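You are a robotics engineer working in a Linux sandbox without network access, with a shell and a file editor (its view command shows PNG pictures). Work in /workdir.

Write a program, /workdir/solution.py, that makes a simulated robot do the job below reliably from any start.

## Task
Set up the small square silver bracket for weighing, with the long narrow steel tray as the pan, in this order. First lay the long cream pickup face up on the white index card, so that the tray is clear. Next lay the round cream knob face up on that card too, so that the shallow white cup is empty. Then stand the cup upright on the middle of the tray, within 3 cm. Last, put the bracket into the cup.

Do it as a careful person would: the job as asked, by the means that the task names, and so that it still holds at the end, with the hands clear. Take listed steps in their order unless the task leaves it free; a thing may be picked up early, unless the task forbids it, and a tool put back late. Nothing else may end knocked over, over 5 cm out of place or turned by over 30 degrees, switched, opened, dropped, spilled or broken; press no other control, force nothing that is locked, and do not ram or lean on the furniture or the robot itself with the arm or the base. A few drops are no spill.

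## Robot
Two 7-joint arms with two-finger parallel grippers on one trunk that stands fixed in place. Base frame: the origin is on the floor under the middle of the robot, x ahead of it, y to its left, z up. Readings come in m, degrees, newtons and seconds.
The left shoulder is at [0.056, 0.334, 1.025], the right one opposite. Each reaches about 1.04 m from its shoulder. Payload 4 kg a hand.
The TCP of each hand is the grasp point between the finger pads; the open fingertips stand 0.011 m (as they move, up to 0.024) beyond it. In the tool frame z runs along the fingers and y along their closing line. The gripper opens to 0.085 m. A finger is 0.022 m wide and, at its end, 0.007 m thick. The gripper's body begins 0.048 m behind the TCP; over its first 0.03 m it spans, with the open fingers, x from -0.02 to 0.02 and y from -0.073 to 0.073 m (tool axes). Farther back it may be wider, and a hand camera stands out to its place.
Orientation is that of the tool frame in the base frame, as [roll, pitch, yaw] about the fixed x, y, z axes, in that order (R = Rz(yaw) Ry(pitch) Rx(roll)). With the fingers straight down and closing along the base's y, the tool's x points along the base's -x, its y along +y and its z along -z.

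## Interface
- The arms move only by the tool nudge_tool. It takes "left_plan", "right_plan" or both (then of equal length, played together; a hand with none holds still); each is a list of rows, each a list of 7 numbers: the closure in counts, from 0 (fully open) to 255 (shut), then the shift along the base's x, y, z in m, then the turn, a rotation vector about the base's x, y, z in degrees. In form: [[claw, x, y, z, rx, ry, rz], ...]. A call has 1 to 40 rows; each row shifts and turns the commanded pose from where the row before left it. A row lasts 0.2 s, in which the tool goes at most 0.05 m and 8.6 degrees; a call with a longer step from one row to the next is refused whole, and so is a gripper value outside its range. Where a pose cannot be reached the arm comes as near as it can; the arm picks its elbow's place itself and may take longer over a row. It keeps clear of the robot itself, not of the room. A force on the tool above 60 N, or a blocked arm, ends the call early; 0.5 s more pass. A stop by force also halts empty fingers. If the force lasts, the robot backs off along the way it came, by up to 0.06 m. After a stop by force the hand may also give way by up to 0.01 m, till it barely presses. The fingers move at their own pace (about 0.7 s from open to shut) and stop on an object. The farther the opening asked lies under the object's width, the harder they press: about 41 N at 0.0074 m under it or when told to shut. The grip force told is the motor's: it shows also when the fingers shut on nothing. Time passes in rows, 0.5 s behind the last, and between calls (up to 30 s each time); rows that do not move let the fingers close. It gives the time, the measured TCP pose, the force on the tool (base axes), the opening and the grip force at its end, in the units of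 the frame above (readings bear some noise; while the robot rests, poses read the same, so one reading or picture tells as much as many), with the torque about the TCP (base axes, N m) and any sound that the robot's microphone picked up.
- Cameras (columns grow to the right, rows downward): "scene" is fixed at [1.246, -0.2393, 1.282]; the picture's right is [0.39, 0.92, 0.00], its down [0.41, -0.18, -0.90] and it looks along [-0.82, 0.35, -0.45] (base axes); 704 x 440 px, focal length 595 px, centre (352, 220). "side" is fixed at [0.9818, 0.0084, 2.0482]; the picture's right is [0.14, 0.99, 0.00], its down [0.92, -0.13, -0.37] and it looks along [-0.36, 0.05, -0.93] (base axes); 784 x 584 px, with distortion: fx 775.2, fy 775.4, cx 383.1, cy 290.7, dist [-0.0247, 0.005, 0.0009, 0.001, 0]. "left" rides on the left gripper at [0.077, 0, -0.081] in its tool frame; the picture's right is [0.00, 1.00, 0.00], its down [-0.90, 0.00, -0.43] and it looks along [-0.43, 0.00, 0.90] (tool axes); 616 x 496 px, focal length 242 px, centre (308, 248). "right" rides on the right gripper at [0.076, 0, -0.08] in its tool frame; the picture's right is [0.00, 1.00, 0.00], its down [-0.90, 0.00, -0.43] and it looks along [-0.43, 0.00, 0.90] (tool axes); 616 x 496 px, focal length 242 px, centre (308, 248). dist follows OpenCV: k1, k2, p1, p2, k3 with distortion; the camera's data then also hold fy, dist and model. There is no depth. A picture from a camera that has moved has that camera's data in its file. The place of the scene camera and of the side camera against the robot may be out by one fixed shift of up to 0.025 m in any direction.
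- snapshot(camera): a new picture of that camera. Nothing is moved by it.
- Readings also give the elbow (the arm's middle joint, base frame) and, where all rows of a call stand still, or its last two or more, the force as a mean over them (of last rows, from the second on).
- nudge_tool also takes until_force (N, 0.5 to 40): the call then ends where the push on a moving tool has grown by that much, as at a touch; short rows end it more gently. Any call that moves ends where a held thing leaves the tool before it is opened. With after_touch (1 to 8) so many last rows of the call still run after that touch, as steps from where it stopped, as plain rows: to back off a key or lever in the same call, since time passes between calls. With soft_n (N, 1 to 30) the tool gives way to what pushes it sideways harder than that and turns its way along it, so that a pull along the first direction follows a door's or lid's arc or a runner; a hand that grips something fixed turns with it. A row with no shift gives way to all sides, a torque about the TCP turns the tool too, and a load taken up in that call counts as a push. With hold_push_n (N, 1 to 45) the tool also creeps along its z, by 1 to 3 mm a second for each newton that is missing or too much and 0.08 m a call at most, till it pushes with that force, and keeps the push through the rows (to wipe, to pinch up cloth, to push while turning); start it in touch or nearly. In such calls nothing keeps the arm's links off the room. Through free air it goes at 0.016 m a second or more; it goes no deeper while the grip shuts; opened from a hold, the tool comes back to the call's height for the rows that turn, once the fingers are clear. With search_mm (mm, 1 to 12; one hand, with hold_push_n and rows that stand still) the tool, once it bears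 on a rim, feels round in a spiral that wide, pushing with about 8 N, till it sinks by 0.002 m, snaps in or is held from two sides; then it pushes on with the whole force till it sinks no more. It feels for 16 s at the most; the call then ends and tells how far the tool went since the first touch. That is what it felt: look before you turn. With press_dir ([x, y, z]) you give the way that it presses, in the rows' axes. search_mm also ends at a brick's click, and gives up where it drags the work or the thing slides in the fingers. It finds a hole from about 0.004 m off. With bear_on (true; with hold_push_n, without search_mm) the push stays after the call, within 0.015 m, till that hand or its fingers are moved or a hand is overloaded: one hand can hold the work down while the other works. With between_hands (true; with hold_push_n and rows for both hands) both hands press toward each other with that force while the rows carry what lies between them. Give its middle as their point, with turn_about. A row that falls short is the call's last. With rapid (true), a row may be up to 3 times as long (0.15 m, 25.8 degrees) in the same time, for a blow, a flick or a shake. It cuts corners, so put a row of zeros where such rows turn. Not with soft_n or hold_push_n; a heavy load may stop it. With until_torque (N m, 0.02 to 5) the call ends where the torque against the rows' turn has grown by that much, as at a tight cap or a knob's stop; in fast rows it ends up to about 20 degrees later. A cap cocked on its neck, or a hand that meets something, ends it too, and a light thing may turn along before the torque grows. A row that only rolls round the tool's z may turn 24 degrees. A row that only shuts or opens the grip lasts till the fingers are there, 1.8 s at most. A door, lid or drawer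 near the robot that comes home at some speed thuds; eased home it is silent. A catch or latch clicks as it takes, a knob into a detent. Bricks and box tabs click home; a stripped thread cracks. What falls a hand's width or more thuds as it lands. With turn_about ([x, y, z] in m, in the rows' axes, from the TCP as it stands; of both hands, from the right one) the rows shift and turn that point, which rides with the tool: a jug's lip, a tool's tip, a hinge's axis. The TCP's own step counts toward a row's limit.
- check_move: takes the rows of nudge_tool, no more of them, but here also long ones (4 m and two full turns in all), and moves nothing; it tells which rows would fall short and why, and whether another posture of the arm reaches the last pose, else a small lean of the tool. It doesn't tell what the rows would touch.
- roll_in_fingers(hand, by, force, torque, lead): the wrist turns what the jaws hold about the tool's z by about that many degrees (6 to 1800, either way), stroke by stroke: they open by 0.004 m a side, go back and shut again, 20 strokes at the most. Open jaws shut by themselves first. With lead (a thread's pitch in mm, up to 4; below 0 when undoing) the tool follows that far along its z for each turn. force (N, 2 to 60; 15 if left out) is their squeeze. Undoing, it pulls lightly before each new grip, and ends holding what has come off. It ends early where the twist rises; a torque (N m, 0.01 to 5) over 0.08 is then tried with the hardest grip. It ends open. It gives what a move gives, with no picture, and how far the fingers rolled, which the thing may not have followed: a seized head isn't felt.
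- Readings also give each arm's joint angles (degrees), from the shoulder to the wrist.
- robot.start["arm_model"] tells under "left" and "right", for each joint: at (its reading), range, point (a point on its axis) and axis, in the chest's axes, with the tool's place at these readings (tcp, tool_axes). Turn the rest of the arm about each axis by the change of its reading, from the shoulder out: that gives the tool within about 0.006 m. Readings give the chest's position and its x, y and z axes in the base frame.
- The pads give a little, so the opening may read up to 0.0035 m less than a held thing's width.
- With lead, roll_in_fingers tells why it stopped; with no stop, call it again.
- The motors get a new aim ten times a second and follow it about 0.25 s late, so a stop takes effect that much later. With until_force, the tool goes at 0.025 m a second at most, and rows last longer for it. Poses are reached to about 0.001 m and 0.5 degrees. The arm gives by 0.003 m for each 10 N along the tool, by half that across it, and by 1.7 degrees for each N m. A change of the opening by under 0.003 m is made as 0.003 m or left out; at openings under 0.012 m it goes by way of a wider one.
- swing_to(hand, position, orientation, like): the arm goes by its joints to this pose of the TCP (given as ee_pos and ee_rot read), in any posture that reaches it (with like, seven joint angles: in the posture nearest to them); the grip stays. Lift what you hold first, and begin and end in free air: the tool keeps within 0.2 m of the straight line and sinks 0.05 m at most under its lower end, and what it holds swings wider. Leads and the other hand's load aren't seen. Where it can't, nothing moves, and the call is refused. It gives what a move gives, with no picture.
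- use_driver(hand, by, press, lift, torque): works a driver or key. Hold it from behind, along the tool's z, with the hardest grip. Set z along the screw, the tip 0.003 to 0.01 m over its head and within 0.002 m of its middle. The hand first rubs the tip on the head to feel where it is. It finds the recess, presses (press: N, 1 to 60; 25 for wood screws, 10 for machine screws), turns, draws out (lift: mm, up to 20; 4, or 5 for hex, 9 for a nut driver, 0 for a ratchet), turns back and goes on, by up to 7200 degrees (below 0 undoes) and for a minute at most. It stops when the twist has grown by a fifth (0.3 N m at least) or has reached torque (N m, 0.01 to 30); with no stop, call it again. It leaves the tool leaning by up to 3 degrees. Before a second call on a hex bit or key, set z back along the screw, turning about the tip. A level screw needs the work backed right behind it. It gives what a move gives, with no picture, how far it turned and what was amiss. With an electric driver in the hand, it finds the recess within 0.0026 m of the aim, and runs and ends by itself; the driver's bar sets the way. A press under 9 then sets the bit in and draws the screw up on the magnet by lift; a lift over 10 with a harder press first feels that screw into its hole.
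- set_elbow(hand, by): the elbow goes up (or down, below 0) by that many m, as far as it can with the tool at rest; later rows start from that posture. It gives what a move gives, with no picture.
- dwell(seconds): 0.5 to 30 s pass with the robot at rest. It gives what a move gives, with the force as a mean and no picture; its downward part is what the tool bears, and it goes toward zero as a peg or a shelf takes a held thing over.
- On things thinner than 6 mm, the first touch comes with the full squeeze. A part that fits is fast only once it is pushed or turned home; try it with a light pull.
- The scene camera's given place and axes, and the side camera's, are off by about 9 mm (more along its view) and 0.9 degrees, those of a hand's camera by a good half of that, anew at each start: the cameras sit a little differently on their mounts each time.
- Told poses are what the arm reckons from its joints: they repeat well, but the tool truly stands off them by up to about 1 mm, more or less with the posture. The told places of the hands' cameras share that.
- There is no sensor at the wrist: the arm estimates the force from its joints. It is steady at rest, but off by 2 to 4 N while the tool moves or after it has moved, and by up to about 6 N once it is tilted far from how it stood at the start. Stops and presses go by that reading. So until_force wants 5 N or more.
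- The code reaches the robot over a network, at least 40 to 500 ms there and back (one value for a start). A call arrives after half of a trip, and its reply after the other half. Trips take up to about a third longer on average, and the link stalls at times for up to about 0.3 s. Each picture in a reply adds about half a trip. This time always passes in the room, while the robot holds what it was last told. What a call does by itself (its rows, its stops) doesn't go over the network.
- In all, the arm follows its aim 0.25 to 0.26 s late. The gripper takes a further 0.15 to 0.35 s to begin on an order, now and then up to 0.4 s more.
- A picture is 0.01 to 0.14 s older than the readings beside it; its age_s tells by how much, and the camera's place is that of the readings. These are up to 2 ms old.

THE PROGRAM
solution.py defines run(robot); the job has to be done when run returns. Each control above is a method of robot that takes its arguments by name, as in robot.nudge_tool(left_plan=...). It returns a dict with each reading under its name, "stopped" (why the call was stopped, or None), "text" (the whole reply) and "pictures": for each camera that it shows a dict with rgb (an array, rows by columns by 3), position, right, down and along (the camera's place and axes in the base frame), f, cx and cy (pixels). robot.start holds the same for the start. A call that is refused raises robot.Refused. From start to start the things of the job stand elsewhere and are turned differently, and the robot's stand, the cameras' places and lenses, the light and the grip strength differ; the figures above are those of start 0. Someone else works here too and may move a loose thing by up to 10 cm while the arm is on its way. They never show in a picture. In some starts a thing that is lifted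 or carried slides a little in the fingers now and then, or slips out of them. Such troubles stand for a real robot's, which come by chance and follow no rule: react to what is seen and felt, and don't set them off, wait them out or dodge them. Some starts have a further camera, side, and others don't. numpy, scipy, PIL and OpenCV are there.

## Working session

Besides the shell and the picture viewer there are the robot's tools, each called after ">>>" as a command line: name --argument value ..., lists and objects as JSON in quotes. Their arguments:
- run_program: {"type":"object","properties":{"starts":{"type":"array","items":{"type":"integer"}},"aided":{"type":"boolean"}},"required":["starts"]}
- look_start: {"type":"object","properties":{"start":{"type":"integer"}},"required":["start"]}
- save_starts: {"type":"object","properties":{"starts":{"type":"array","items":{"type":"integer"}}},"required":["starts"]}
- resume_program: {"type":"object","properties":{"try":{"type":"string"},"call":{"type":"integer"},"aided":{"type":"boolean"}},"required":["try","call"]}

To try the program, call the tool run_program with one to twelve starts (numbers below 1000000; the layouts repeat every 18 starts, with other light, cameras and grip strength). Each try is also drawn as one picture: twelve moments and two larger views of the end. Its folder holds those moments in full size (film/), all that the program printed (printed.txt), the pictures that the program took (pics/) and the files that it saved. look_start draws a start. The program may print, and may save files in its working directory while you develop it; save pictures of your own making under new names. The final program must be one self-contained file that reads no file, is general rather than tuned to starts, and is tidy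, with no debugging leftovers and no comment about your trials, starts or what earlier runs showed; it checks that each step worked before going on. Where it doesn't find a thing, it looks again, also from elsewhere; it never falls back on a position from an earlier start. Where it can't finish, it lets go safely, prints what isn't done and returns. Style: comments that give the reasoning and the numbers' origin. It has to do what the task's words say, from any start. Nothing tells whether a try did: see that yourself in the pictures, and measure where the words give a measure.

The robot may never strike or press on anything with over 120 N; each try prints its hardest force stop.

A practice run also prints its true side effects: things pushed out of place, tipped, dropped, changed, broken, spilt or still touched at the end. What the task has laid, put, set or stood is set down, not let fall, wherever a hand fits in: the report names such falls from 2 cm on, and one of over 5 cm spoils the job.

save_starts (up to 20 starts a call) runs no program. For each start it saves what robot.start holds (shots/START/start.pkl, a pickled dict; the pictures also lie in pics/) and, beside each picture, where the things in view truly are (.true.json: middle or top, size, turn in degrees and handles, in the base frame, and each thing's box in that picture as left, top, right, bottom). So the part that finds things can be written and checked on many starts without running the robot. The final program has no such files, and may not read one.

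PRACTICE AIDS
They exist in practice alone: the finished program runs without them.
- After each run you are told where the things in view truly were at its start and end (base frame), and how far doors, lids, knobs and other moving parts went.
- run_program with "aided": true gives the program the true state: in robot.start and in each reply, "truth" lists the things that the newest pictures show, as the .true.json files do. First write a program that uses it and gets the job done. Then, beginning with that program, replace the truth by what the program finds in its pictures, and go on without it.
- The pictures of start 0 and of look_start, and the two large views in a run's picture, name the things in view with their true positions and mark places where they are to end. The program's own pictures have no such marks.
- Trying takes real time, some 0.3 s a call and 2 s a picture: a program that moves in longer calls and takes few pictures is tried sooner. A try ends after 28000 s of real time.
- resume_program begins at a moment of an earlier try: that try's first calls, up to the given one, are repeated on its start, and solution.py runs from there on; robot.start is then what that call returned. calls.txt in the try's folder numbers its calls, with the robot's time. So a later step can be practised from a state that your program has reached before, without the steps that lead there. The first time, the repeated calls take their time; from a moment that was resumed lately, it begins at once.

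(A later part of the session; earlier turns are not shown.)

```bash
cd /workdir && cat src/c_find.py src/d_scene.py
```

```text
# ------------------------------------------------------------------ the things

# Measured sizes. Each thing's own x runs along its longer side.
CARD_HALF = np.array([0.0635, 0.038])
TRAY_HALF, TRAY_HEIGHT, TRAY_FLOOR, TRAY_WALL = np.array([0.165, 0.035]), 0.012, 0.004, 0.006
CUP_RADIUS, CUP_HEIGHT, CUP_FLOOR, CUP_WALL = 0.0455, 0.030, 0.004, 0.003
PICKUP_HALF, COVER_HALF, PICKUP_HEIGHT = np.array([0.042, 0.0105]), np.array([0.035, 0.009]), 0.015
KNOB_RADIUS, KNOB_HEIGHT = 0.012, 0.012
BRACKET_HALF, BRACKET_HEIGHT = np.array([0.012, 0.0107]), 0.0035


@dataclass(frozen=True, eq=False)
class Thing:
    kind: str
    xy: np.ndarray
    yaw: float
    base: float             # height of its underside
    score: float = 0.0      # how well its outline fits the pictures, up to 1
    seen: float = 0.0       # the share of its outline that was in sight

    def local(self, xy):
        return (np.asarray(xy) - self.xy) @ turn2(self.yaw)

    def world(self, xy):
        return self.xy + np.asarray(xy) @ turn2(self.yaw).T


def weighted(points, normals, z, weight):
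    """Rows of x, y, z and the outward normal times the point's weight. The
    weight is above 0 where the inside of the edge is the brighter side."""
    return np.column_stack([at_height(points, z), normals * weight / len(points)])


def arc(radius, z, weight, middle=(0.0, 0.0), start=0.0, end=360.0):
    count = max(8, int(radius * math.radians(end - start) / 0.002))
    angles = np.radians(start + (np.arange(count) + 0.5) * (end - start) / count)
    normals = np.column_stack([np.cos(angles), np.sin(angles)])
    return weighted(middle + radius * normals, normals, z, weight)


def mirrored(edge):
    """An edge and its twin half a turn away, sharing its weight."""
    return np.vstack([edge, edge * [-1, -1, 1, -1, -1]]) * [1, 1, 1, 0.5, 0.5]


def sides(half, z, weight, corner=0.0, ends=False):
    """The two long sides of a rectangle, or its two ends, short of the corners."""
    along, across = half[::-1] if ends else half
    run = np.linspace(corner - along, along - corner, max(6, int(along / 0.001)))
    points = np.column_stack([run, np.full(len(run), across)])
    normals = np.tile([0.0, 1.0], (len(run), 1))
    order = slice(None, None, -1 if ends else 1)
    return mirrored(weighted(points[:, order], normals[:, order], z, weight))


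def outline(*edges):
    edges = np.vstack(edges)
    edges[:, 3:] /= np.linalg.norm(edges[:, 3:], axis=1).sum()
    return edges


# The ends of long things weigh more than their length would give them, or any
# straight edge would pass for them.
OUTLINES = {
    "card": outline(sides(CARD_HALF, 0, 1), sides(CARD_HALF, 0, 1, ends=True)),
    # The rolled rim shines as a line 3 mm wide, and the floor is lighter than the wall.
    "tray": outline(*[sides(TRAY_HALF - inset, z, weight * share, 0.008, ends)
                      for inset, z, weight in ((0, TRAY_HEIGHT, 1), (0.003, TRAY_HEIGHT, -0.6),
                                               (TRAY_WALL, TRAY_FLOOR, 0.7))
                      for ends, share in ((False, 1), (True, 0.6))]),
    "cup": outline(arc(CUP_RADIUS + 0.0004, CUP_HEIGHT, 1),
                   arc(CUP_RADIUS - CUP_WALL, CUP_HEIGHT, -0.7)),
    # A light cover with six poles, 10.4 mm apart, on a black plate with two ears.
    "pickup": outline(
        sides(COVER_HALF, PICKUP_HEIGHT, 1, corner=COVER_HALF[1]),
        mirrored(arc(0.0093, PICKUP_HEIGHT, 1, (0.026, 0), -90, 90)),
        *[arc(0.0024, PICKUP_HEIGHT, -0.08, (0.0104 * (k - 2.5), 0)) for k in range(6)],
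        mirrored(arc(0.0105, 0.001, -0.7, (0.032, 0), -80, 80))),
    # The knob's face as it lies in the cup: skirt, dark hollow, socket and bore.
    "knob": outline(arc(KNOB_RADIUS, KNOB_HEIGHT, 0.5), arc(0.0084, KNOB_HEIGHT, -1),
                    arc(0.0048, KNOB_HEIGHT, 0.5), arc(0.002, KNOB_HEIGHT, -0.3)),
    "bracket": outline(sides(BRACKET_HALF, BRACKET_HEIGHT, 1, 0.002),
                       sides(BRACKET_HALF, BRACKET_HEIGHT, 1, 0.002, ends=True),
                       arc(0.003, BRACKET_HEIGHT, -1)),
}
ROUND = ("cup", "knob")


def edge_field(views, grid, z):
    """Which way it gets darker on the plane at height z, as vectors up to 1
    long, and where that is known. It is averaged over the views, the near ones
    counting more, so that glare in one view and things at other heights fade."""
    total, weights = np.zeros(grid.shape + (2,), np.float32), np.zeros(grid.shape, np.float32)
    for view in views:
        image, valid = view.from_above(grid, z)
        if not valid.any():
            continue
        image = blur(np.log(image + 20), max(0.5, 0.0005 / grid.cell))
        slope = -np.dstack(np.gradient(image, grid.cell))
        # An edge counts half at 4 % a millimetre, well over the bench's grain.
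        slope /= np.linalg.norm(slope, axis=2, keepdims=True) + 40
        weight = valid / (((grid.points - view.eye[:2]) ** 2).sum(2) + (view.eye[2] - z) ** 2)
        total += slope * weight[..., None]
        weights += weight
    return total / np.maximum(weights, 1e-6)[..., None], weights > 0


def candidates(kind, views, base, middle, half_size, count):
    """The few best (xy, yaw) of an outline, tried at every cell and turn."""
    edges = OUTLINES[kind]
    radius = np.linalg.norm(edges[:, :2], axis=1).max()
    cell = 0.002 if radius > 0.05 else 0.0015
    pad = int(radius / cell) + 2
    grid = Grid(middle, np.add(half_size, pad * cell), cell)
    fields = {z: edge_field(views, grid, base + z)[0] for z in np.unique(edges[:, 2])}
    # Between two turns that are tried, the outline's far end moves by two cells.
    yaws = [0.0] if kind in ROUND else np.arange(0, 180, math.degrees(2 * cell / radius))
    best, best_yaw = -1.0, 0.0
    for yaw in yaws:
        score = 0.0
        for z, field in fields.items():
            level = edges[edges[:, 2] == z]
            cells = np.rint(level[:, :2] @ turn2(yaw).T / cell).astype(int) + pad
            kernel = np.zeros((2 * pad + 1, 2 * pad + 1, 2), np.float32)
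            np.add.at(kernel, tuple(cells.T), level[:, 3:] @ turn2(yaw).T)
            score = score + cv2.matchTemplate(field, kernel, cv2.TM_CCORR)
        best_yaw, best = np.where(score > best, yaw, best_yaw), np.maximum(score, best)
    found = []
    for _ in range(count):
        r, c = np.unravel_index(best.argmax(), best.shape)
        found.append((grid.place((r + pad, c + pad)), float(best_yaw[r, c])))
        best[max(r - 3, 0):r + 4, max(c - 3, 0):c + 4] = -1
    return found


def fitted(kind, views, base, xy, yaw):
    """The outline settled onto the pictures' edges from a pose near the right one."""
    edges = OUTLINES[kind]
    radius = np.linalg.norm(edges[:, :2], axis=1).max()
    grid = Grid(xy, np.abs(edges[:, :2] @ turn2(yaw).T).max(0) + 0.012, 0.0005)
    levels = [(edges[edges[:, 2] == z], np.dstack(edge_field(views, grid, base + z)))
              for z in np.unique(edges[:, 2])]

    def pose(step):     # each of the three steps moves the outline by about a millimetre
        turned = 0.0 if kind in ROUND else math.degrees(0.001 * step[2] / radius)
        return xy + 0.001 * step[:2], yaw + turned

    def fit(step):
        (place, angle), score, seen = pose(step), 0.0, 0.0
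        for level, field in levels:
            cells = (place + level[:, :2] @ turn2(angle).T - grid.origin) / grid.cell
            samples = cv2.remap(field, cells[None, :, ::-1].astype(np.float32), None,
                                cv2.INTER_LINEAR)[0]
            score += (samples[:, :2] * (level[:, 3:] @ turn2(angle).T)).sum()
            seen += samples[:, 2] @ np.linalg.norm(level[:, 3:], axis=1)
        return score, seen

    step = minimize(lambda step: -fit(step)[0], np.zeros(3), method="Nelder-Mead",
                    options={"initial_simplex": np.vstack([np.zeros(3), np.eye(3)]),
                             "xatol": 0.05, "fatol": 1e-3}).x
    score, seen = fit(step)
    # What is hidden does not count against a fit, as long as most is in sight.
    return Thing(kind, *pose(step), base, score / max(seen, 0.6), seen)


def best_fit(kind, views, base, middle, half_size, count=3):
    return max((fitted(kind, views, base, xy, yaw)
                for xy, yaw in candidates(kind, views, base, middle, half_size, count)),
               key=lambda thing: thing.score)


# ------------------------------------------------------------------ the scene

# A fit counts from here on. The things themselves score 0.55 to 0.9 in clear
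# views; each limit lies above what other edges on the bench give that outline.
ENOUGH = {"card": 0.58, "tray": 0.55, "cup": 0.42, "pickup": 0.43, "knob": 0.45, "bracket": 0.6}
HEIGHT = {"card": 0.0, "tray": TRAY_HEIGHT, "cup": CUP_HEIGHT, "pickup": PICKUP_HEIGHT,
          "knob": KNOB_HEIGHT, "bracket": BRACKET_HEIGHT}
CLUTTER_HEIGHT = 0.02       # allowed for small things that are not part of the job


def outside(thing, xy):
    """How far points lie outside a thing's footprint; below 0 within it."""
    half, corner = {"card": (CARD_HALF, 0.0), "tray": (TRAY_HALF, 0.005),
                    "cup": (CUP_RADIUS, CUP_RADIUS), "knob": (KNOB_RADIUS, KNOB_RADIUS),
                    "pickup": (PICKUP_HALF, PICKUP_HALF[1]),
                    "bracket": (BRACKET_HALF, 0.0)}[thing.kind]
    over = np.abs(thing.local(xy)) - half + corner
    return np.linalg.norm(np.maximum(over, 0), axis=-1) + np.minimum(over.max(-1), 0) - corner


def off_solid(thing, xy):
    """Like outside(), but of a vessel only the wall is in the way."""
    distance = outside(thing, xy)
    wall = {"tray": TRAY_WALL, "cup": CUP_WALL}.get(thing.kind)
    return distance if wall is None else np.maximum(distance, -distance - wall)


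class Scene:
    """Where the things were last seen, and where the bench is bare."""

    def __init__(self, bench):
        self.bench = bench
        self.things = {}
        self.grid = Grid(BENCH_MIDDLE, BENCH_HALF_SIZE, 0.003)
        self.bare = self.off_clutter = np.zeros(self.grid.shape)

    def rests(self, kind):
        """What a thing may rest on other than the bench, uppermost first, each
        with the height of the thing's underside there."""
        # The cup is wider than the tray, so it stands on the tray's rim.
        floors = {"card": {}, "tray": {}, "cup": {"tray": TRAY_HEIGHT}}.get(
            kind, {"cup": CUP_FLOOR, "tray": TRAY_FLOOR})
        return [(self.things[name], self.things[name].base + floor)
                for name, floor in floors.items() if name in self.things]

    def base_at(self, kind, xy):
        return next((base for vessel, base in self.rests(kind) if outside(vessel, xy) < 0),
                    self.bench)

    def search(self, kind, views):
        """The best fit anywhere on the bench or in a vessel, if it is good enough."""
        areas = [(self.bench, BENCH_MIDDLE, BENCH_HALF_SIZE)]
        for vessel, base in self.rests(kind):
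            corners = vessel.world(OUTLINES[vessel.kind][:, :2])
            areas.append((base, vessel.xy, np.abs(corners - vessel.xy).max(0)))
        fits = [fitted(kind, views, self.base_at(kind, xy), xy, yaw)
                for area in areas for xy, yaw in candidates(kind, views, *area, 3)]
        best = max(fits, key=lambda thing: thing.score)
        return best if best.score >= ENOUGH[kind] else None

    def update(self, views):
        """Find every thing anew, vessels before what may lie in them."""
        before, self.things = self.things, {}
        for kind in ("card", "tray", "cup", "pickup", "knob", "bracket"):
            thing = None
            if kind in before:      # most often it has stayed, which is quickly checked
                old = before[kind]
                thing = fitted(kind, views, self.base_at(kind, old.xy), old.xy, old.yaw)
            if thing is None or thing.score < ENOUGH[kind] + 0.1 or thing.seen < 0.9:
                thing = self.search(kind, views)
            if thing is not None:
                self.things[kind] = thing
        self._map_clutter(views)

    def _map_clutter(self, views):
        """Bare bench is what has no strong edge and the bench's own colour."""
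        plain, count = np.zeros(self.grid.shape), np.zeros(self.grid.shape)
        for view in views:
            image, valid = view.from_above(self.grid, self.bench, blur(view.rgb, 1.0))
            image = np.log(image.astype(np.float32) + 20)
            light = image.mean(2)
            # Most of what is seen beyond the tray is bench, and none of it floor.
            sample = valid & (self.grid.points[..., 0] > self._row_x())
            if not sample.any():
                continue
            tint = image - light[..., None]
            plain += valid & (np.hypot(*np.gradient(light)) < 0.08) \
                & (np.abs(light - np.median(light[sample])) < 0.55) \
                & (np.linalg.norm(tint - np.median(tint[sample], 0), axis=2) < 0.09)
            count += valid
        plain = plain > count / 2

        def distance_within(mask):
            return cv2.distanceTransform(mask.astype(np.uint8), cv2.DIST_L2, 5) * self.grid.cell

        # Specks and stains are thinner than three cells.
        plain = cv2.morphologyEx(plain.astype(np.uint8), cv2.MORPH_CLOSE, np.ones((3, 3))) > 0
        self.bare = distance_within(np.pad(plain[1:-1, 1:-1], 1))
        for thing in self.things.values():
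            # A thing is smeared over the plane by about its height.
            plain |= outside(thing, self.grid.points) < 0.008 + HEIGHT[thing.kind]
        self.off_clutter = distance_within(plain | (count == 0))

    def _row_x(self):
        return self.things["tray"].xy[0] if "tray" in self.things else BENCH_MIDDLE[0]

    def lookup(self, layer, xy):
        cells = np.rint((xy - self.grid.origin) / self.grid.cell).astype(int)
        cells = np.clip(cells, 0, np.array(self.grid.shape) - 1)
        return layer[cells[..., 0], cells[..., 1]]

    def clearance(self, points, apart_from):
        """The room that points have to the job's things and to clutter. Heights
        are known three times as well as places, so room above counts threefold."""
        xy, z = points[..., :2], points[..., 2]
        room = np.full(z.shape, 0.05)
        for thing in self.things.values():
            if thing.kind not in (apart_from, "card"):
                above = z - thing.base - HEIGHT[thing.kind]
                room = np.minimum(room, np.maximum(off_solid(thing, xy), 3 * above))
        above = z - self.bench - CLUTTER_HEIGHT
        return room, np.maximum(self.lookup(self.off_clutter, xy), 3 * above)

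    def top_along(self, start, end, apart_from, width):
        """The greatest height of anything within `width` of a level line."""
        line = np.linspace(start, end, 40)
        tops = [thing.base + HEIGHT[thing.kind] for thing in self.things.values()
                if thing.kind != apart_from and outside(thing, line).min() < width]
        if self.lookup(self.off_clutter, line).min() < width:
            tops.append(self.bench + CLUTTER_HEIGHT)
        return max(tops + [self.bench])
```

```bash
cd /workdir && cat src/e_plan.py src/f_arms.py
```

```text
# ------------------------------------------------------------------ planning

HOVER = 0.075       # back along the fingers from a grip, to look with open fingers
GAP = 0.008         # between each pad and the thing, before a grip and after it


@dataclass(frozen=True, eq=False)
class Pose:
    tcp: np.ndarray
    heading: float
    lean: float

    @property
    def axes(self):
        return tool_axes(self.heading, self.lean)

    def back(self, distance):
        return replace(self, tcp=self.tcp - distance * self.axes[:, 2])

    def up(self, height):
        return replace(self, tcp=self.tcp + height * UP)


def turned(offsets, headings):
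    """Points (..., 3) turned about z by each heading: (headings, ..., 3)."""
    turns = Rotation.from_euler("z", np.reshape(headings, (-1, 1)), degrees=True).as_matrix()
    return np.einsum("nij,...j->n...i", turns, offsets)


class Reach:
    """What an arm can reach, from its model: the wrist has to lie within the
    length of upper arm and forearm from the shoulder."""

    def __init__(self, start, hand):
        model = start["arm_model"][hand]
        shoulder, elbow, wrist = np.array(model["point"])[[1, 3, 5]]
        self.shoulder = start["chest position"] + shoulder @ np.array(start["chest axes"])
        self.length = np.linalg.norm(elbow - shoulder) + np.linalg.norm(wrist - elbow)
        self.hand_length = np.linalg.norm(model["tcp"] - wrist)

    def bearing(self, xy):
        way = np.asarray(xy)[..., :2] - self.shoulder[:2]
        return np.degrees(np.arctan2(way[..., 1], way[..., 0]))

    def spare(self, tcps, headings, lean):
        """Length left in the arm, keeping 15 mm so that the elbow stays bent."""
        wrists = tcps - turned(self.hand_length * tool_axes(0, lean)[:, 2], headings)
        return self.length - 0.015 - np.linalg.norm(wrists - self.shoulder, axis=-1)

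    def allows(self, pose):
        return self.spare(pose.tcp, pose.heading, pose.lean)[0] > 0


@dataclass(frozen=True, eq=False)
class Grip:
    """A way to hold a thing. The lean stays the same from picking up to setting
    down, so the thing stays level."""
    kind: str
    lean: float
    width: float            # between the pads
    toe: float              # the fingertips' lowest corner above the thing's underside
    contact: float          # the height at which the pads bear on it
    yaw: float = 0.0        # the thing's yaw less the heading
    aside: float = 0.0      # the thing's middle to the left of the pads
    cost: float = 0.0

    @property
    def opening(self):
        return self.width + 2 * GAP

    @property
    def tcp(self):
        """The TCP from the middle of the thing's underside, at heading 0."""
        sin, cos = math.sin(math.radians(self.lean)), math.cos(math.radians(self.lean))
        # At the height of contact the leaning pad spans from `rear` to `front`
        # of its lowest corner; the thing's middle goes halfway between.
        depth = self.contact - self.toe
        rear = -depth * sin / cos
        front = min(depth * cos / max(sin, 1e-6), (2 * FINGER_HALF_WIDTH - depth * sin) / cos)
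        corner = np.array([-(rear + front) / 2, -self.aside, self.toe])
        return corner - tool_axes(0, self.lean) @ [-FINGER_HALF_WIDTH, 0, tip_reach(self.width)]

    def pose(self, xy, base, heading):
        return Pose(at_height(xy, base) + turned(self.tcp, heading)[0], heading, self.lean)

    def fingers(self):
        """Points on the opened fingers, from the same origin as `tcp`. A finger
        is 7 mm thick at its end and twice that from 20 mm up."""
        tip, inner = tip_reach(self.width), self.opening / 2
        points = [(x * FINGER_HALF_WIDTH, sign * (inner + part * thick), tip - up)
                  for up, thick in ((0, 0.007), (0.01, 0.007), (0.02, 0.015), (0.04, 0.025))
                  for x in (-1, 0, 1) for sign in (1, -1) for part in (0, 0.5, 1)]
        return self.tcp + np.array(points) @ tool_axes(0, self.lean).T


def grips(kind):
    """The ways to hold a thing; upright fingers and deep grips cost least."""
    if kind == "pickup":
        # Across the cover: low down, or from above the tray's rim where that is in the way.
        ways = [dict(width=2 * COVER_HALF[1], toe=toe, contact=(toe + PICKUP_HEIGHT) / 2, cost=cost)
                for toe, cost in ((0.004, 0.0), (TRAY_HEIGHT - TRAY_FLOOR + 0.0012, 1.5))]
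    elif kind == "knob":
        # By the skirt, which is its widest part and on top.
        ways = [dict(width=2 * KNOB_RADIUS, toe=0.003, contact=KNOB_HEIGHT - 0.001)]
    elif kind == "cup":
        # It is wider than the gripper opens, so by its wall.
        ways = [dict(width=CUP_WALL, toe=0.011, contact=0.022,
                     aside=sign * (CUP_RADIUS - CUP_WALL / 2)) for sign in (1, -1)]
    else:
        # Across either pair of edges, the fingertips all but on the bench.
        ways = [dict(width=2 * half, toe=0.0004, contact=0.002, yaw=yaw)
                for half, yaw in ((BRACKET_HALF[1], 0.0), (BRACKET_HALF[0], 90.0))]
    most = {"pickup": 30, "knob": 25, "cup": 20, "bracket": 35}[kind]
    return [Grip(kind, lean, **{**way, "cost": way.get("cost", 0.0) + (lean / 20) ** 2})
            for way in ways for lean in range(0, most + 1, 5)]


@dataclass(frozen=True, eq=False)
class Spot:
    """A place for a thing; with no yaw it may be turned any way."""
    xy: np.ndarray
    base: float
    yaw: float = None
    cost: float = 0.0


@dataclass(frozen=True, eq=False)
class Plan:
    hand: str
    grip: Grip
    pick_heading: float
    spot: Spot
    place_heading: float
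    cost: float


class Planner:
    def __init__(self, scene, reach):
        self.scene, self.reach = scene, reach

    def stance(self, hand, grip, spots):
        """The cheapest (cost, spot, heading) for a hand to be at one of the spots
        with this grip. The cost is infinite where it can't."""
        reach, options = self.reach[hand], []
        for spot in spots:
            # The last joint turns 175 degrees either way from the arm's bearing.
            bearing = float(reach.bearing(spot.xy))
            swings = (np.arange(-120, 121, 15) if spot.yaw is None else
                      wrap(spot.yaw - grip.yaw + np.array([0, 180]) - bearing))
            options += [(spot, bearing + swing, spot.cost + (swing / 150) ** 2)
                        for swing in swings if abs(swing) <= 135]
        if not options:
            return math.inf, None, None
        origins = np.array([at_height(spot.xy, spot.base) for spot, _, _ in options])
        headings, cost = (np.array([option[k] for option in options]) for k in (1, 2))
        tcps = origins + turned(grip.tcp, headings)
        hovers = tcps - turned(HOVER * tool_axes(0, grip.lean)[:, 2], headings)
        spare = np.min([reach.spare(at, headings, grip.lean)
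                        for at in (tcps, tcps + 0.05 * UP, hovers)], axis=0)
        room, clutter = (values.min(1) for values in self.scene.clearance(
            origins[:, None] + turned(grip.fingers(), headings), grip.kind))
        # Places are known to about 2 mm; with less room than that the fingers may land on
        # something. Clutter is mapped more roughly, so it is only shunned.
        cost = (cost + np.clip(1 - spare / 0.02, 0, 1) + np.clip(1 - room / 0.008, 0, 1)
                + 10 * (room < 0.002) + 2 * np.clip(1 - clutter / 0.008, 0, 1))
        cost[spare < 0] = math.inf
        best = int(cost.argmin())
        return cost[best], options[best][0], options[best][1]

    def direct(self, thing, spots):
        """The best way for one hand to take a thing to one of the spots, if any."""
        here = [Spot(thing.xy, thing.base, None if thing.kind in ROUND else thing.yaw)]
        best = None
        for hand, grip in itertools.product(HANDS, grips(thing.kind)):
            pick_cost, _, pick_heading = self.stance(hand, grip, here)
            if grip.cost + pick_cost < (best.cost if best else math.inf):
                place_cost, spot, place_heading = self.stance(hand, grip, spots)
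                cost = grip.cost + pick_cost + place_cost
                if cost < (best.cost if best else math.inf):
                    best = Plan(hand, grip, pick_heading, spot, place_heading, cost)
        return best

    def bare_spots(self, kind):
        """Places 3 cm apart with bare bench well around the thing."""
        scene = self.scene
        points = scene.grid.points[::10, ::10].reshape(-1, 2)
        room = np.min([scene.lookup(scene.bare, points)]
                      + [outside(thing, points) for thing in scene.things.values()
                         if thing.kind != kind], axis=0)
        needed = {"cup": 0.075, "pickup": 0.055}.get(kind, 0.04)
        return [Spot(xy, scene.bench) for xy in points[room > needed]]

    def best(self, thing, spots):
        """The next move toward the spots, and whether it ends there. Where no
        hand reaches both places well, the thing goes by way of the bare bench."""
        plan = self.direct(thing, spots)
        best, final = plan, True
        second_grip_cost = 3.0
        total = plan.cost if plan else math.inf
        if total > second_grip_cost + 1:
            def farther_shoulder(spot):
                return max(np.linalg.norm(spot.xy - r.shoulder[:2]) for r in self.reach.values())

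            for stop in sorted(self.bare_spots(thing.kind), key=farther_shoulder)[:6]:
                first = self.direct(thing, [stop])
                if first is None or np.linalg.norm(stop.xy - thing.xy) < 0.05:
                    continue
                second = self.direct(replace(thing, xy=stop.xy, base=stop.base,
                                             yaw=first.place_heading + first.grip.yaw), spots)
                if second and first.cost + second.cost + second_grip_cost < total:
                    best, final, total = first, False, first.cost + second.cost + second_grip_cost
        return best, final


# ------------------------------------------------------------------ the arms

TOUCH = 6.0     # N; the force estimate wanders by up to 4 N while the tool moves


class Arms:
    """Moves the hands by poses and takes their pictures."""

    def __init__(self, robot):
        self.robot, self.readings = robot, robot.start
        self.claw = dict.fromkeys(HANDS, 0)
        self.mount = dict.fromkeys(HANDS, np.zeros(6))

    def axes(self, hand):
        return Rotation.from_euler("xyz", self.readings[f"{hand}_ee_rot"], degrees=True).as_matrix()

    def pose(self, hand):
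        axes = self.axes(hand)
        return Pose(np.array(self.readings[f"{hand}_ee_pos"]),
                    math.degrees(math.atan2(axes[0, 1], -axes[1, 1])),
                    math.degrees(math.atan2(axes[2, 0], -axes[2, 2])))

    def opening(self, hand):
        return self.readings[f"{hand}_opening"]

    def view(self, hand):
        picture = self.robot.snapshot(camera=hand)["pictures"][hand]
        view = View(hand, picture, self.pose(hand).tcp, self.axes(hand), self.opening(hand))
        view.correct(self.mount[hand])
        return view

    def swing(self, hand, pose):
        """Go to a pose by the joints, into the posture with the elbow up and the
        wrist's joints mid-range, from which every heading that is used is in reach."""
        self.readings = self.robot.swing_to(
            hand=hand, position=pose.tcp.tolist(), like=[0, 20, 0, 90, 0, 50, 0],
            orientation=Rotation.from_matrix(pose.axes).as_euler("xyz", degrees=True).tolist())

    def _rows(self, hand, goal, count):
        start, rows = self.pose(hand), []
        axes = self.axes(hand)
        for share in np.arange(1, count + 1) / count:
            # Headings are not wrapped, so the wrist never turns through its end stop.
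            following = tool_axes(start.heading + share * (goal.heading - start.heading),
                                  start.lean + share * (goal.lean - start.lean))
            turn = Rotation.from_matrix(following @ axes.T).as_rotvec(degrees=True)
            rows.append([self.claw[hand], *((goal.tcp - start.tcp) / count).tolist(),
                         *turn.tolist()])
            axes = following
        return rows

    def move(self, goals, step=0.035, guarded=False):
        """Move hands straight to their goals, by at most `step` a row. Returns why
        they stopped early, or None. Guarded, they stop at a touch."""
        count = 1
        for hand, goal in goals.items():
            start = self.pose(hand)
            turn = math.hypot(goal.heading - start.heading, goal.lean - start.lean)
            count = max(count, math.ceil(np.linalg.norm(goal.tcp - start.tcp) / step),
                        math.ceil(turn / 7))
        rows = {f"{hand}_plan": self._rows(hand, goal, count) for hand, goal in goals.items()}
        guard = {"until_force": TOUCH} if guarded else {}
        for first in range(0, count, 40):
            self.readings = self.robot.nudge_tool(
                **{name: plan[first:first + 40] for name, plan in rows.items()}, **guard)
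            if self.readings["stopped"]:
                return self.readings["stopped"]
        return None

    def go(self, goals, step=0.035):
        """A move through free air, which has to arrive."""
        stopped = self.move(goals, step)
        if stopped:
            raise Trouble(stopped)
        for hand, goal in goals.items():
            if np.linalg.norm(self.pose(hand).tcp - goal.tcp) > 0.008:
                raise Trouble(f"the {hand} hand fell short of its pose")

    def feel(self, hand, goal):
        """Creep to a pose, or as far as a touch; returns the way left. At 1.5 mm
        a row the stop's delay adds about 6 N."""
        self.move({hand: goal}, 0.0015, guarded=True)
        return float(np.linalg.norm(self.pose(hand).tcp - goal.tcp))

    def fingers(self, hand, opening):
        self.claw[hand] = claw_counts(opening)
        self.readings = self.robot.nudge_tool(
            **{f"{hand}_plan": [[self.claw[hand], 0, 0, 0, 0, 0, 0]] * 3})
```

```bash
cd /workdir && cat src/g_job.py dev/wrap.py dev/build.py dev/off.py
```

```text
# ------------------------------------------------------------------ the job

STEPS = {"pickup": "lay the pickup face up on the card",
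         "knob": "lay the knob face up on the card",
         "cup": "stand the cup on the middle of the tray",
         "bracket": "put the bracket into the cup"}
GOES_TO = {"pickup": "card", "knob": "card", "cup": "tray", "bracket": "cup"}
ATTEMPTS = 8        # at each step, counting stops on the way

# Poses of the left hand (x, y, z, heading, lean); the right one mirrors them.
# They stay about as high as the hands start. Wide turns and leans let the
# calibration tell a camera's shift from its tilt and from the bench's height.
ROUND_OF_VIEWS = ((0.62, 0.22, 1.08, 0, 25), (0.66, 0.16, 1.02, -70, 25),
                  (0.66, 0.22, 1.00, -10, 5), (0.66, 0.20, 1.02, 70, 15),
                  (0.60, 0.18, 1.02, -10, 45), (0.50, 0.24, 1.06, 0, 25))
PARKED = (0.48, 0.42, 1.08, 0, 10)


def mirrored_poses(x, y, z, heading, lean):
    return {hand: Pose(np.array([x, side * y, z]), side * heading, lean)
            for hand, side in SIDE.items()}


class Job:
    def __init__(self, robot):
        self.arms = Arms(robot)
        self.reach = {hand: Reach(robot.start, hand) for hand in HANDS}
        self.scene = self.planner = None
        self.held = None        # (hand, grip) while the fingers may have something

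    # ---- looking

    def views_from(self, poses):
        views = []
        for pose in poses:
            self.arms.go(mirrored_poses(*pose))
            views += [self.arms.view(hand) for hand in HANDS]
        return views

    def prepare(self):
        """Bring the arms into their working posture, calibrate, and find the things."""
        for hand, pose in mirrored_poses(*ROUND_OF_VIEWS[0]).items():
            self.arms.swing(hand, pose)
        views = self.views_from(ROUND_OF_VIEWS)
        self.arms.mount, bench, agreeing = calibrate(views)
        if agreeing < 100:      # a sound calibration has several hundred
            raise Trouble("the bench could not be made out in the pictures")
        self.scene = Scene(bench)
        self.planner = Planner(self.scene, self.reach)
        self.scene.update(views)

    def overview(self, needed):
        """Find all things anew from above. If a needed one is missing, look from
        all around."""
        self.raise_hands()
        things = self.scene.things
        middle = np.mean([thing.xy for thing in things.values()], 0) if things else BENCH_MIDDLE
        x = float(np.clip(middle[0], 0.56, 0.76))
        self.scene.update(self.views_from([(x - 0.09, 0.22, 1.06, 0, 25),
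                                           (x - 0.14, 0.18, 1.00, -10, 40)]))
        if not set(needed) <= set(self.scene.things):
            self.scene.update(self.views_from(ROUND_OF_VIEWS))

    def confirm(self, kind, views, within=0.012):
        """Find a thing close to where it was last seen, or raise Trouble."""
        known = self.scene.things[kind]
        thing = best_fit(kind, views, known.base, known.xy, within, count=2)
        # Glare may hide half of an outline. Where it was expected, that is enough.
        expected = (np.linalg.norm(thing.xy - known.xy) < 0.004
                    and (kind in ROUND or abs(wrap(thing.yaw - known.yaw, 180)) < 5))
        if thing.score < ENOUGH[kind] * (0.75 if expected else 1):
            raise Trouble(f"the {kind} is not seen where it was")
        self.scene.things[kind] = thing
        return thing

    # ---- what is asked

    def done(self, kind):
        things = self.scene.things
        if kind not in things or GOES_TO[kind] not in things:
            return False
        thing, place = things[kind], things[GOES_TO[kind]]
        if kind == "cup":
            # Half of the 3 cm along the tray; across it the cup has to span both rims.
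            return bool(np.all(np.abs(place.local(thing.xy)) < (0.015, 0.006)))
        if kind == "bracket":
            return outside(place, thing.xy) < -CUP_WALL
        return outside(place, thing.world(OUTLINES[kind][:, :2])).max() < 0

    def spots(self, kind):
        """The places where a thing may end, for the planner to choose from."""
        place = self.scene.things[GOES_TO[kind]]
        if kind in ("cup", "bracket"):
            return [Spot(place.xy, self.scene.base_at(kind, place.xy))]
        if kind == "pickup":
            # Along the card in one half of it, which leaves the other half to the
            # knob. The far half is better, as the hands lean in from the near one.
            spots = [Spot(place.world((u, v)), place.base, place.yaw + turn,
                          0.3 * (place.world((u, v))[0] < place.xy[0]) + abs(turn) / 20)
                     for u in (-0.008, 0.008) for v in (-0.014, 0.014) for turn in (-10, 0, 10)]
        else:
            spots = [Spot(place.world((u, v)), place.base, None, 10 * math.hypot(u, v))
                     for u in np.linspace(-0.036, 0.036, 7) for v in np.linspace(-0.018, 0.018, 5)]
        others = [thing for thing in self.scene.things.values()
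                  if thing.kind not in (kind, "card")]

        def room(spot):
            edge = Thing(kind, spot.xy, spot.yaw or 0.0, spot.base).world(OUTLINES[kind][:, :2])
            return min(outside(other, edge).min() for other in others)

        return [spot for spot in spots if room(spot) > 0.005]

    # ---- moving

    def raise_hands(self):
        """Draw low hands back along their fingers till the tips clear all things."""
        for hand in HANDS:
            pose = self.arms.pose(hand)
            missing = self.scene.bench + 0.1 - pose.tcp[2]
            if missing > 0.005:
                self.arms.move({hand: pose.back(missing / math.cos(math.radians(pose.lean)))}, 0.02)
            if self.arms.claw[hand]:
                self.arms.fingers(hand, 1.0)

    def travel(self, hand, pose):
        """Take one empty hand to a pose above the things and park the other."""
        self.raise_hands()
        other, = set(HANDS) - {hand}
        parked = mirrored_poses(*PARKED)[other]
        if np.linalg.norm(self.arms.pose(other).tcp - parked.tcp) > 0.02:
            self.arms.go({other: parked})
        self.arms.go({hand: pose})

    def pick(self, plan):
        """Take hold of the plan's thing, looking at it twice on the way down."""
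        arms, hand, grip, kind = self.arms, plan.hand, plan.grip, plan.grip.kind

        def aim():
            thing, heading = self.scene.things[kind], plan.pick_heading
            if kind not in ROUND:
                heading += wrap(thing.yaw - grip.yaw - heading, 180)
            return grip.pose(thing.xy, thing.base, heading)

        self.travel(hand, aim().back(HOVER))
        views = [arms.view(hand)]
        thing = self.confirm(kind, views)
        # Stop 12 mm over the thing and its neighbours, for a last look.
        over = self.scene.top_along(thing.xy, thing.xy, None, 0.05) + 0.012 - thing.base - grip.toe
        arms.claw[hand] = claw_counts(grip.opening)
        arms.go({hand: aim().back(over / math.cos(math.radians(grip.lean)))}, 0.012)
        arms.fingers(hand, grip.opening)
        self.confirm(kind, [arms.view(hand)], 0.006)

        goal = aim()
        swing = tip_reach(grip.width) - tip_reach(grip.opening)
        if kind == "bracket":
            # It is too thin to trust a computed height, so feel for what it lies on.
            left = arms.feel(hand, goal.back(-0.006)) - 0.006 + swing + grip.toe
        else:
            left = arms.feel(hand, goal) + swing
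        if left > grip.contact - grip.toe + (0.001 if kind == "bracket" else swing):
            raise Trouble(f"the fingers met something on their way down to the {kind}")
        if arms.readings["stopped"]:
            # The tips swing forward as they close, and must not press then.
            arms.move({hand: arms.pose(hand).up(swing + 0.0004)})
        self.held = hand, grip
        arms.fingers(hand, grip.width - 0.008)      # 8 mm under gives the full squeeze
        self.check_grip()

    def check_grip(self):
        hand, grip = self.held
        # The pads give, so the opening may read up to 3.5 mm less than the width.
        if not -0.004 < self.arms.opening(hand) - grip.width < 0.005:
            raise Trouble(f"the {grip.kind} is not squarely between the fingers")

    def in_hand(self, view, rise):
        """The held thing as the hand's camera shows it."""
        hand, grip = self.held
        pose = self.arms.pose(hand)
        xy = pose.tcp[:2] - turned(grip.tcp, pose.heading)[0, :2]
        thing = best_fit(grip.kind, [view], pose.tcp[2] - rise, xy, 0.008, count=2)
        return thing

    def carry(self, plan, final):
        """Take the held thing to its spot, set it down, and see that it lies there."""
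        arms, scene, hand, grip, kind = self.arms, self.scene, plan.hand, plan.grip, plan.grip.kind
        thing, spot, heading = scene.things[kind], plan.spot, plan.place_heading
        start = arms.pose(hand)
        rise = start.tcp[2] - thing.base
        # Carry low, 12 mm over what lies on the way, so that a slip does no harm.
        width = {"cup": 0.08, "pickup": 0.06}.get(kind, 0.045)
        level = scene.top_along(thing.xy, spot.xy, kind, width) + 0.012
        level = max(level, thing.base + 0.015)
        arms.go({hand: start.up(level - thing.base)}, 0.008)
        self.check_grip()
        self.in_hand(arms.view(hand), rise)
        arms.go({hand: grip.pose(spot.xy, level, heading)}, 0.018)
        self.check_grip()
        view = arms.view(hand)
        self.in_hand(view, rise)

        goal = grip.pose(spot.xy, spot.base, heading)
        goal = goal.up(spot.base + rise - 0.001 - goal.tcp[2])
        arms.feel(hand, goal)
        self.let_go()
        scene.things[kind] = Thing(kind, spot.xy, heading + grip.yaw, spot.base)
        self.confirm(kind, [arms.view(hand)])

    def let_go(self):
        hand, grip = self.held
        self.arms.fingers(hand, max(grip.opening, self.arms.opening(hand) + GAP))
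        self.held = None
        self.arms.move({hand: self.arms.pose(hand).back(HOVER)}, 0.012)
        self.arms.fingers(hand, 1.0)

    def put_down_here(self):
        """After trouble: lower whatever the fingers may hold till it rests, and let go."""
        if self.held:
            hand, grip = self.held
            pose = self.arms.pose(hand)
            if self.arms.opening(hand) > grip.width - 0.004:
                self.arms.feel(hand, pose.up(self.scene.bench + grip.tcp[2] - pose.tcp[2]))
            self.let_go()

    def attempt(self, kind):
        """One pick and place toward a step's goal."""
        for name in (kind, GOES_TO[kind]):
            if name not in self.scene.things:
                raise Trouble(f"the {name} has not been found")
        plan, final = self.planner.best(self.scene.things[kind], self.spots(kind))
        if plan is None:
            raise Trouble(f"no hand can take the {kind} to its place")
        self.pick(plan)
        self.carry(plan, final)

    def work(self):
        """Always do the first step that does not hold, till a fresh look shows all done."""
        attempts, fresh = dict.fromkeys(STEPS, 0), True
        while True:
            kind = next((kind for kind in STEPS if not self.done(kind)), None)
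            if kind is None and fresh:
                return
            if kind is not None:
                attempts[kind] += 1
                if attempts[kind] > ATTEMPTS:
                    return
                try:
                    self.attempt(kind)
                    fresh = False
                    continue
                except Trouble as trouble:
                    print(f"{STEPS[kind]}: {trouble}")
                    self.put_down_here()
            self.overview(OUTLINES)
            fresh = True


def run(robot):
    job = Job(robot)
    job.prepare()
    job.work()
    left = [words for kind, words in STEPS.items() if not job.done(kind)]
    print("Not done: " + "; ".join(left) if left else "All four steps are done.")


# ======== dev logging (not in the final program)
import pickle as _pk, traceback as _tb
np.set_printoptions(precision=4,suppress=True,linewidth=200)
_N={'card':'white index card','tray':'steel iron tray','cup':'white parts cup','knob':'control knob','pickup':'cream spare pickup','bracket':'jack bracket'}
_S=dict(shots=[],truth={},last=None,job=None,calls=0,tag='cal')
def _log(*a): print(f"[{_S['last']['time_s']:5.1f} c{_S['calls']}]",*a)
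class _R:
    def __init__(s,r): s._r=r; s.start=r.start; s.Refused=r.Refused; _S['last']=r.start; s._note(r.start)
    def _note(s,rep):
        if 'left_ee_pos' in rep: _S['last']=rep
        for t in rep.get('truth') or []:
            if 'centre' in t and t['name'] in _N.values():
                _S['truth'][t['name']]=t
    def __getattr__(s,n):
        def f(**k):
            rep=getattr(s._r,n)(**k); s._note(rep); _S['calls']+=1
            if n=='snapshot':
                c=k['camera']; _S['shots'].append(dict(cam=c,tag=_S['tag'],pic=rep['pictures'][c],rep={a:b for a,b in _S['last'].items() if a not in('pictures','truth','arm_model')},truth=dict(_S['truth'])))
            elif rep.get('stopped'): _log('   stop:',rep['stopped'][:90],[(_S['last'][h+'_ee_pos'],_S['last'][h+'_wrist_force']) for h in HANDS if h+'_plan' in k])
            for a in rep:
                if 'sound' in a or 'heard' in a: _log('   ',a,rep[a])
            return rep
        return f
def _ts(t):
    if t is None: return 'None'
    s=f'{t.kind} {t.xy} {t.yaw:.0f} b{t.base:.4f} sc{t.score:.2f} seen{t.seen:.2f}'
    T=_S['truth'].get(_N[t.kind])
    if T: s+=f" | err {np.round((t.xy-T['centre'][:2])*1000,1)} dz{(t.base-T['foot_top_z'][0])*1000:.1f} yaw{0 if t.kind in ROUND else wrap(t.yaw-T['yaw'],180):.0f} tilt{T['tilt']}"
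    return s
def _hook(cls,name,after=None,before=None):
    if not hasattr(cls,name): return
    f=getattr(cls,name)
    def g(self,*a,**k):
        if before: before(self,*a)
        r=f(self,*a,**k)
        if after: after(self,r,*a)
        return r
    setattr(cls,name,g)
def _tag(t): _S['tag']=t
_bf=best_fit
def best_fit(*a,**k):
    r=_bf(*a,**k); _log(f"   fit#{len(_S['shots'])-1}",_ts(r)); return r
_hook(Scene,'update',lambda s,r,*a:[_log('  scene',_ts(s.things.get(k))) for k in _N])
_hook(Planner,'best',lambda s,r,*a:_log('PLAN',r[1],r[0] and (r[0].hand,r[0].grip.kind,'lean',r[0].grip.lean,'toe',round(r[0].grip.toe,4),'h',round(r[0].pick_heading),round(r[0].place_heading),r[0].spot.xy,round(float(r[0].cost),2))))
_hook(Job,'pick',before=lambda s,p:_tag('pick '+p.grip.kind))
_hook(Job,'carry',before=lambda s,p,*a:_tag('carry '+p.grip.kind))
_hook(Job,'overview',before=lambda s,*a:_tag('overview'))
_hook(Job,'check_grip',before=lambda s:_log('   grip',s.arms.opening(s.held[0]),s.arms.readings[s.held[0]+'_finger_force'],s.arms.pose(s.held[0]).tcp))
_hook(Arms,'feel',lambda s,r,*a:_log('   feel left',round(r*1000,1),s.pose(a[0]).tcp,s.readings[a[0]+'_wrist_force']))
_hook(Job,'prepare',lambda s,r:(_pk.dump((s.arms.mount,s.scene.bench),open('cal.pkl','wb')),_log('bench',s.scene.bench)))
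_run=run
def run(robot):
    try: _run(_R(robot))
    except Exception: _tb.print_exc(); print(_tb.format_exc()); raise
    finally:
        _pk.dump(_S['shots'],open('shots.pkl','wb'))

import glob,sys
s=''.join(open(f).read() for f in sorted(glob.glob('/workdir/src/*.py')))
for a in sys.argv[1:]: s+=open(f'/workdir/dev/{ {"dev":"wrap"}.get(a,a)}.py').read()
compile(s,'solution.py','exec'); open('/workdir/solution.py','w').write(s)
import pickle,glob,time,sys,os
ns={}
src=''.join(open(f).read() for f in sorted(glob.glob('/workdir/src/*.py')))
exec(compile(src,'lib','exec'),globals())
np.set_printoptions(precision=2,suppress=True,linewidth=200)
def mkview(s):
    h=s['cam']; r=s['rep']
    v=View(h,s['pic'],np.array(r[h+'_ee_pos']),Rotation.from_euler('xyz',r[h+'_ee_rot'],degrees=True).as_matrix(),r[h+'_opening'])
    v.tag=s['tag']; v.truth=s.get('truth'); return v
def load(run):
    return [mkview(s) for s in pickle.load(open(run+'/shots.pkl','rb')) if s['cam'] in HANDS]
NAMES={'card':'white index card','tray':'steel iron tray','cup':'white parts cup','knob':'control knob','pickup':'cream spare pickup','bracket':'jack bracket'}
def loadc(run):
    V=load(run); m,z=pickle.load(open(run+'/cal.pkl','rb'))
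    for v in V: v.correct(m[v.hand])
    return V,z
def tile(ims,n):
    ims=list(ims)
    while len(ims)%n: ims.append(ims[0]*0)
    return np.vstack([np.hstack(ims[i:i+n]) for i in range(0,len(ims),n)])
```

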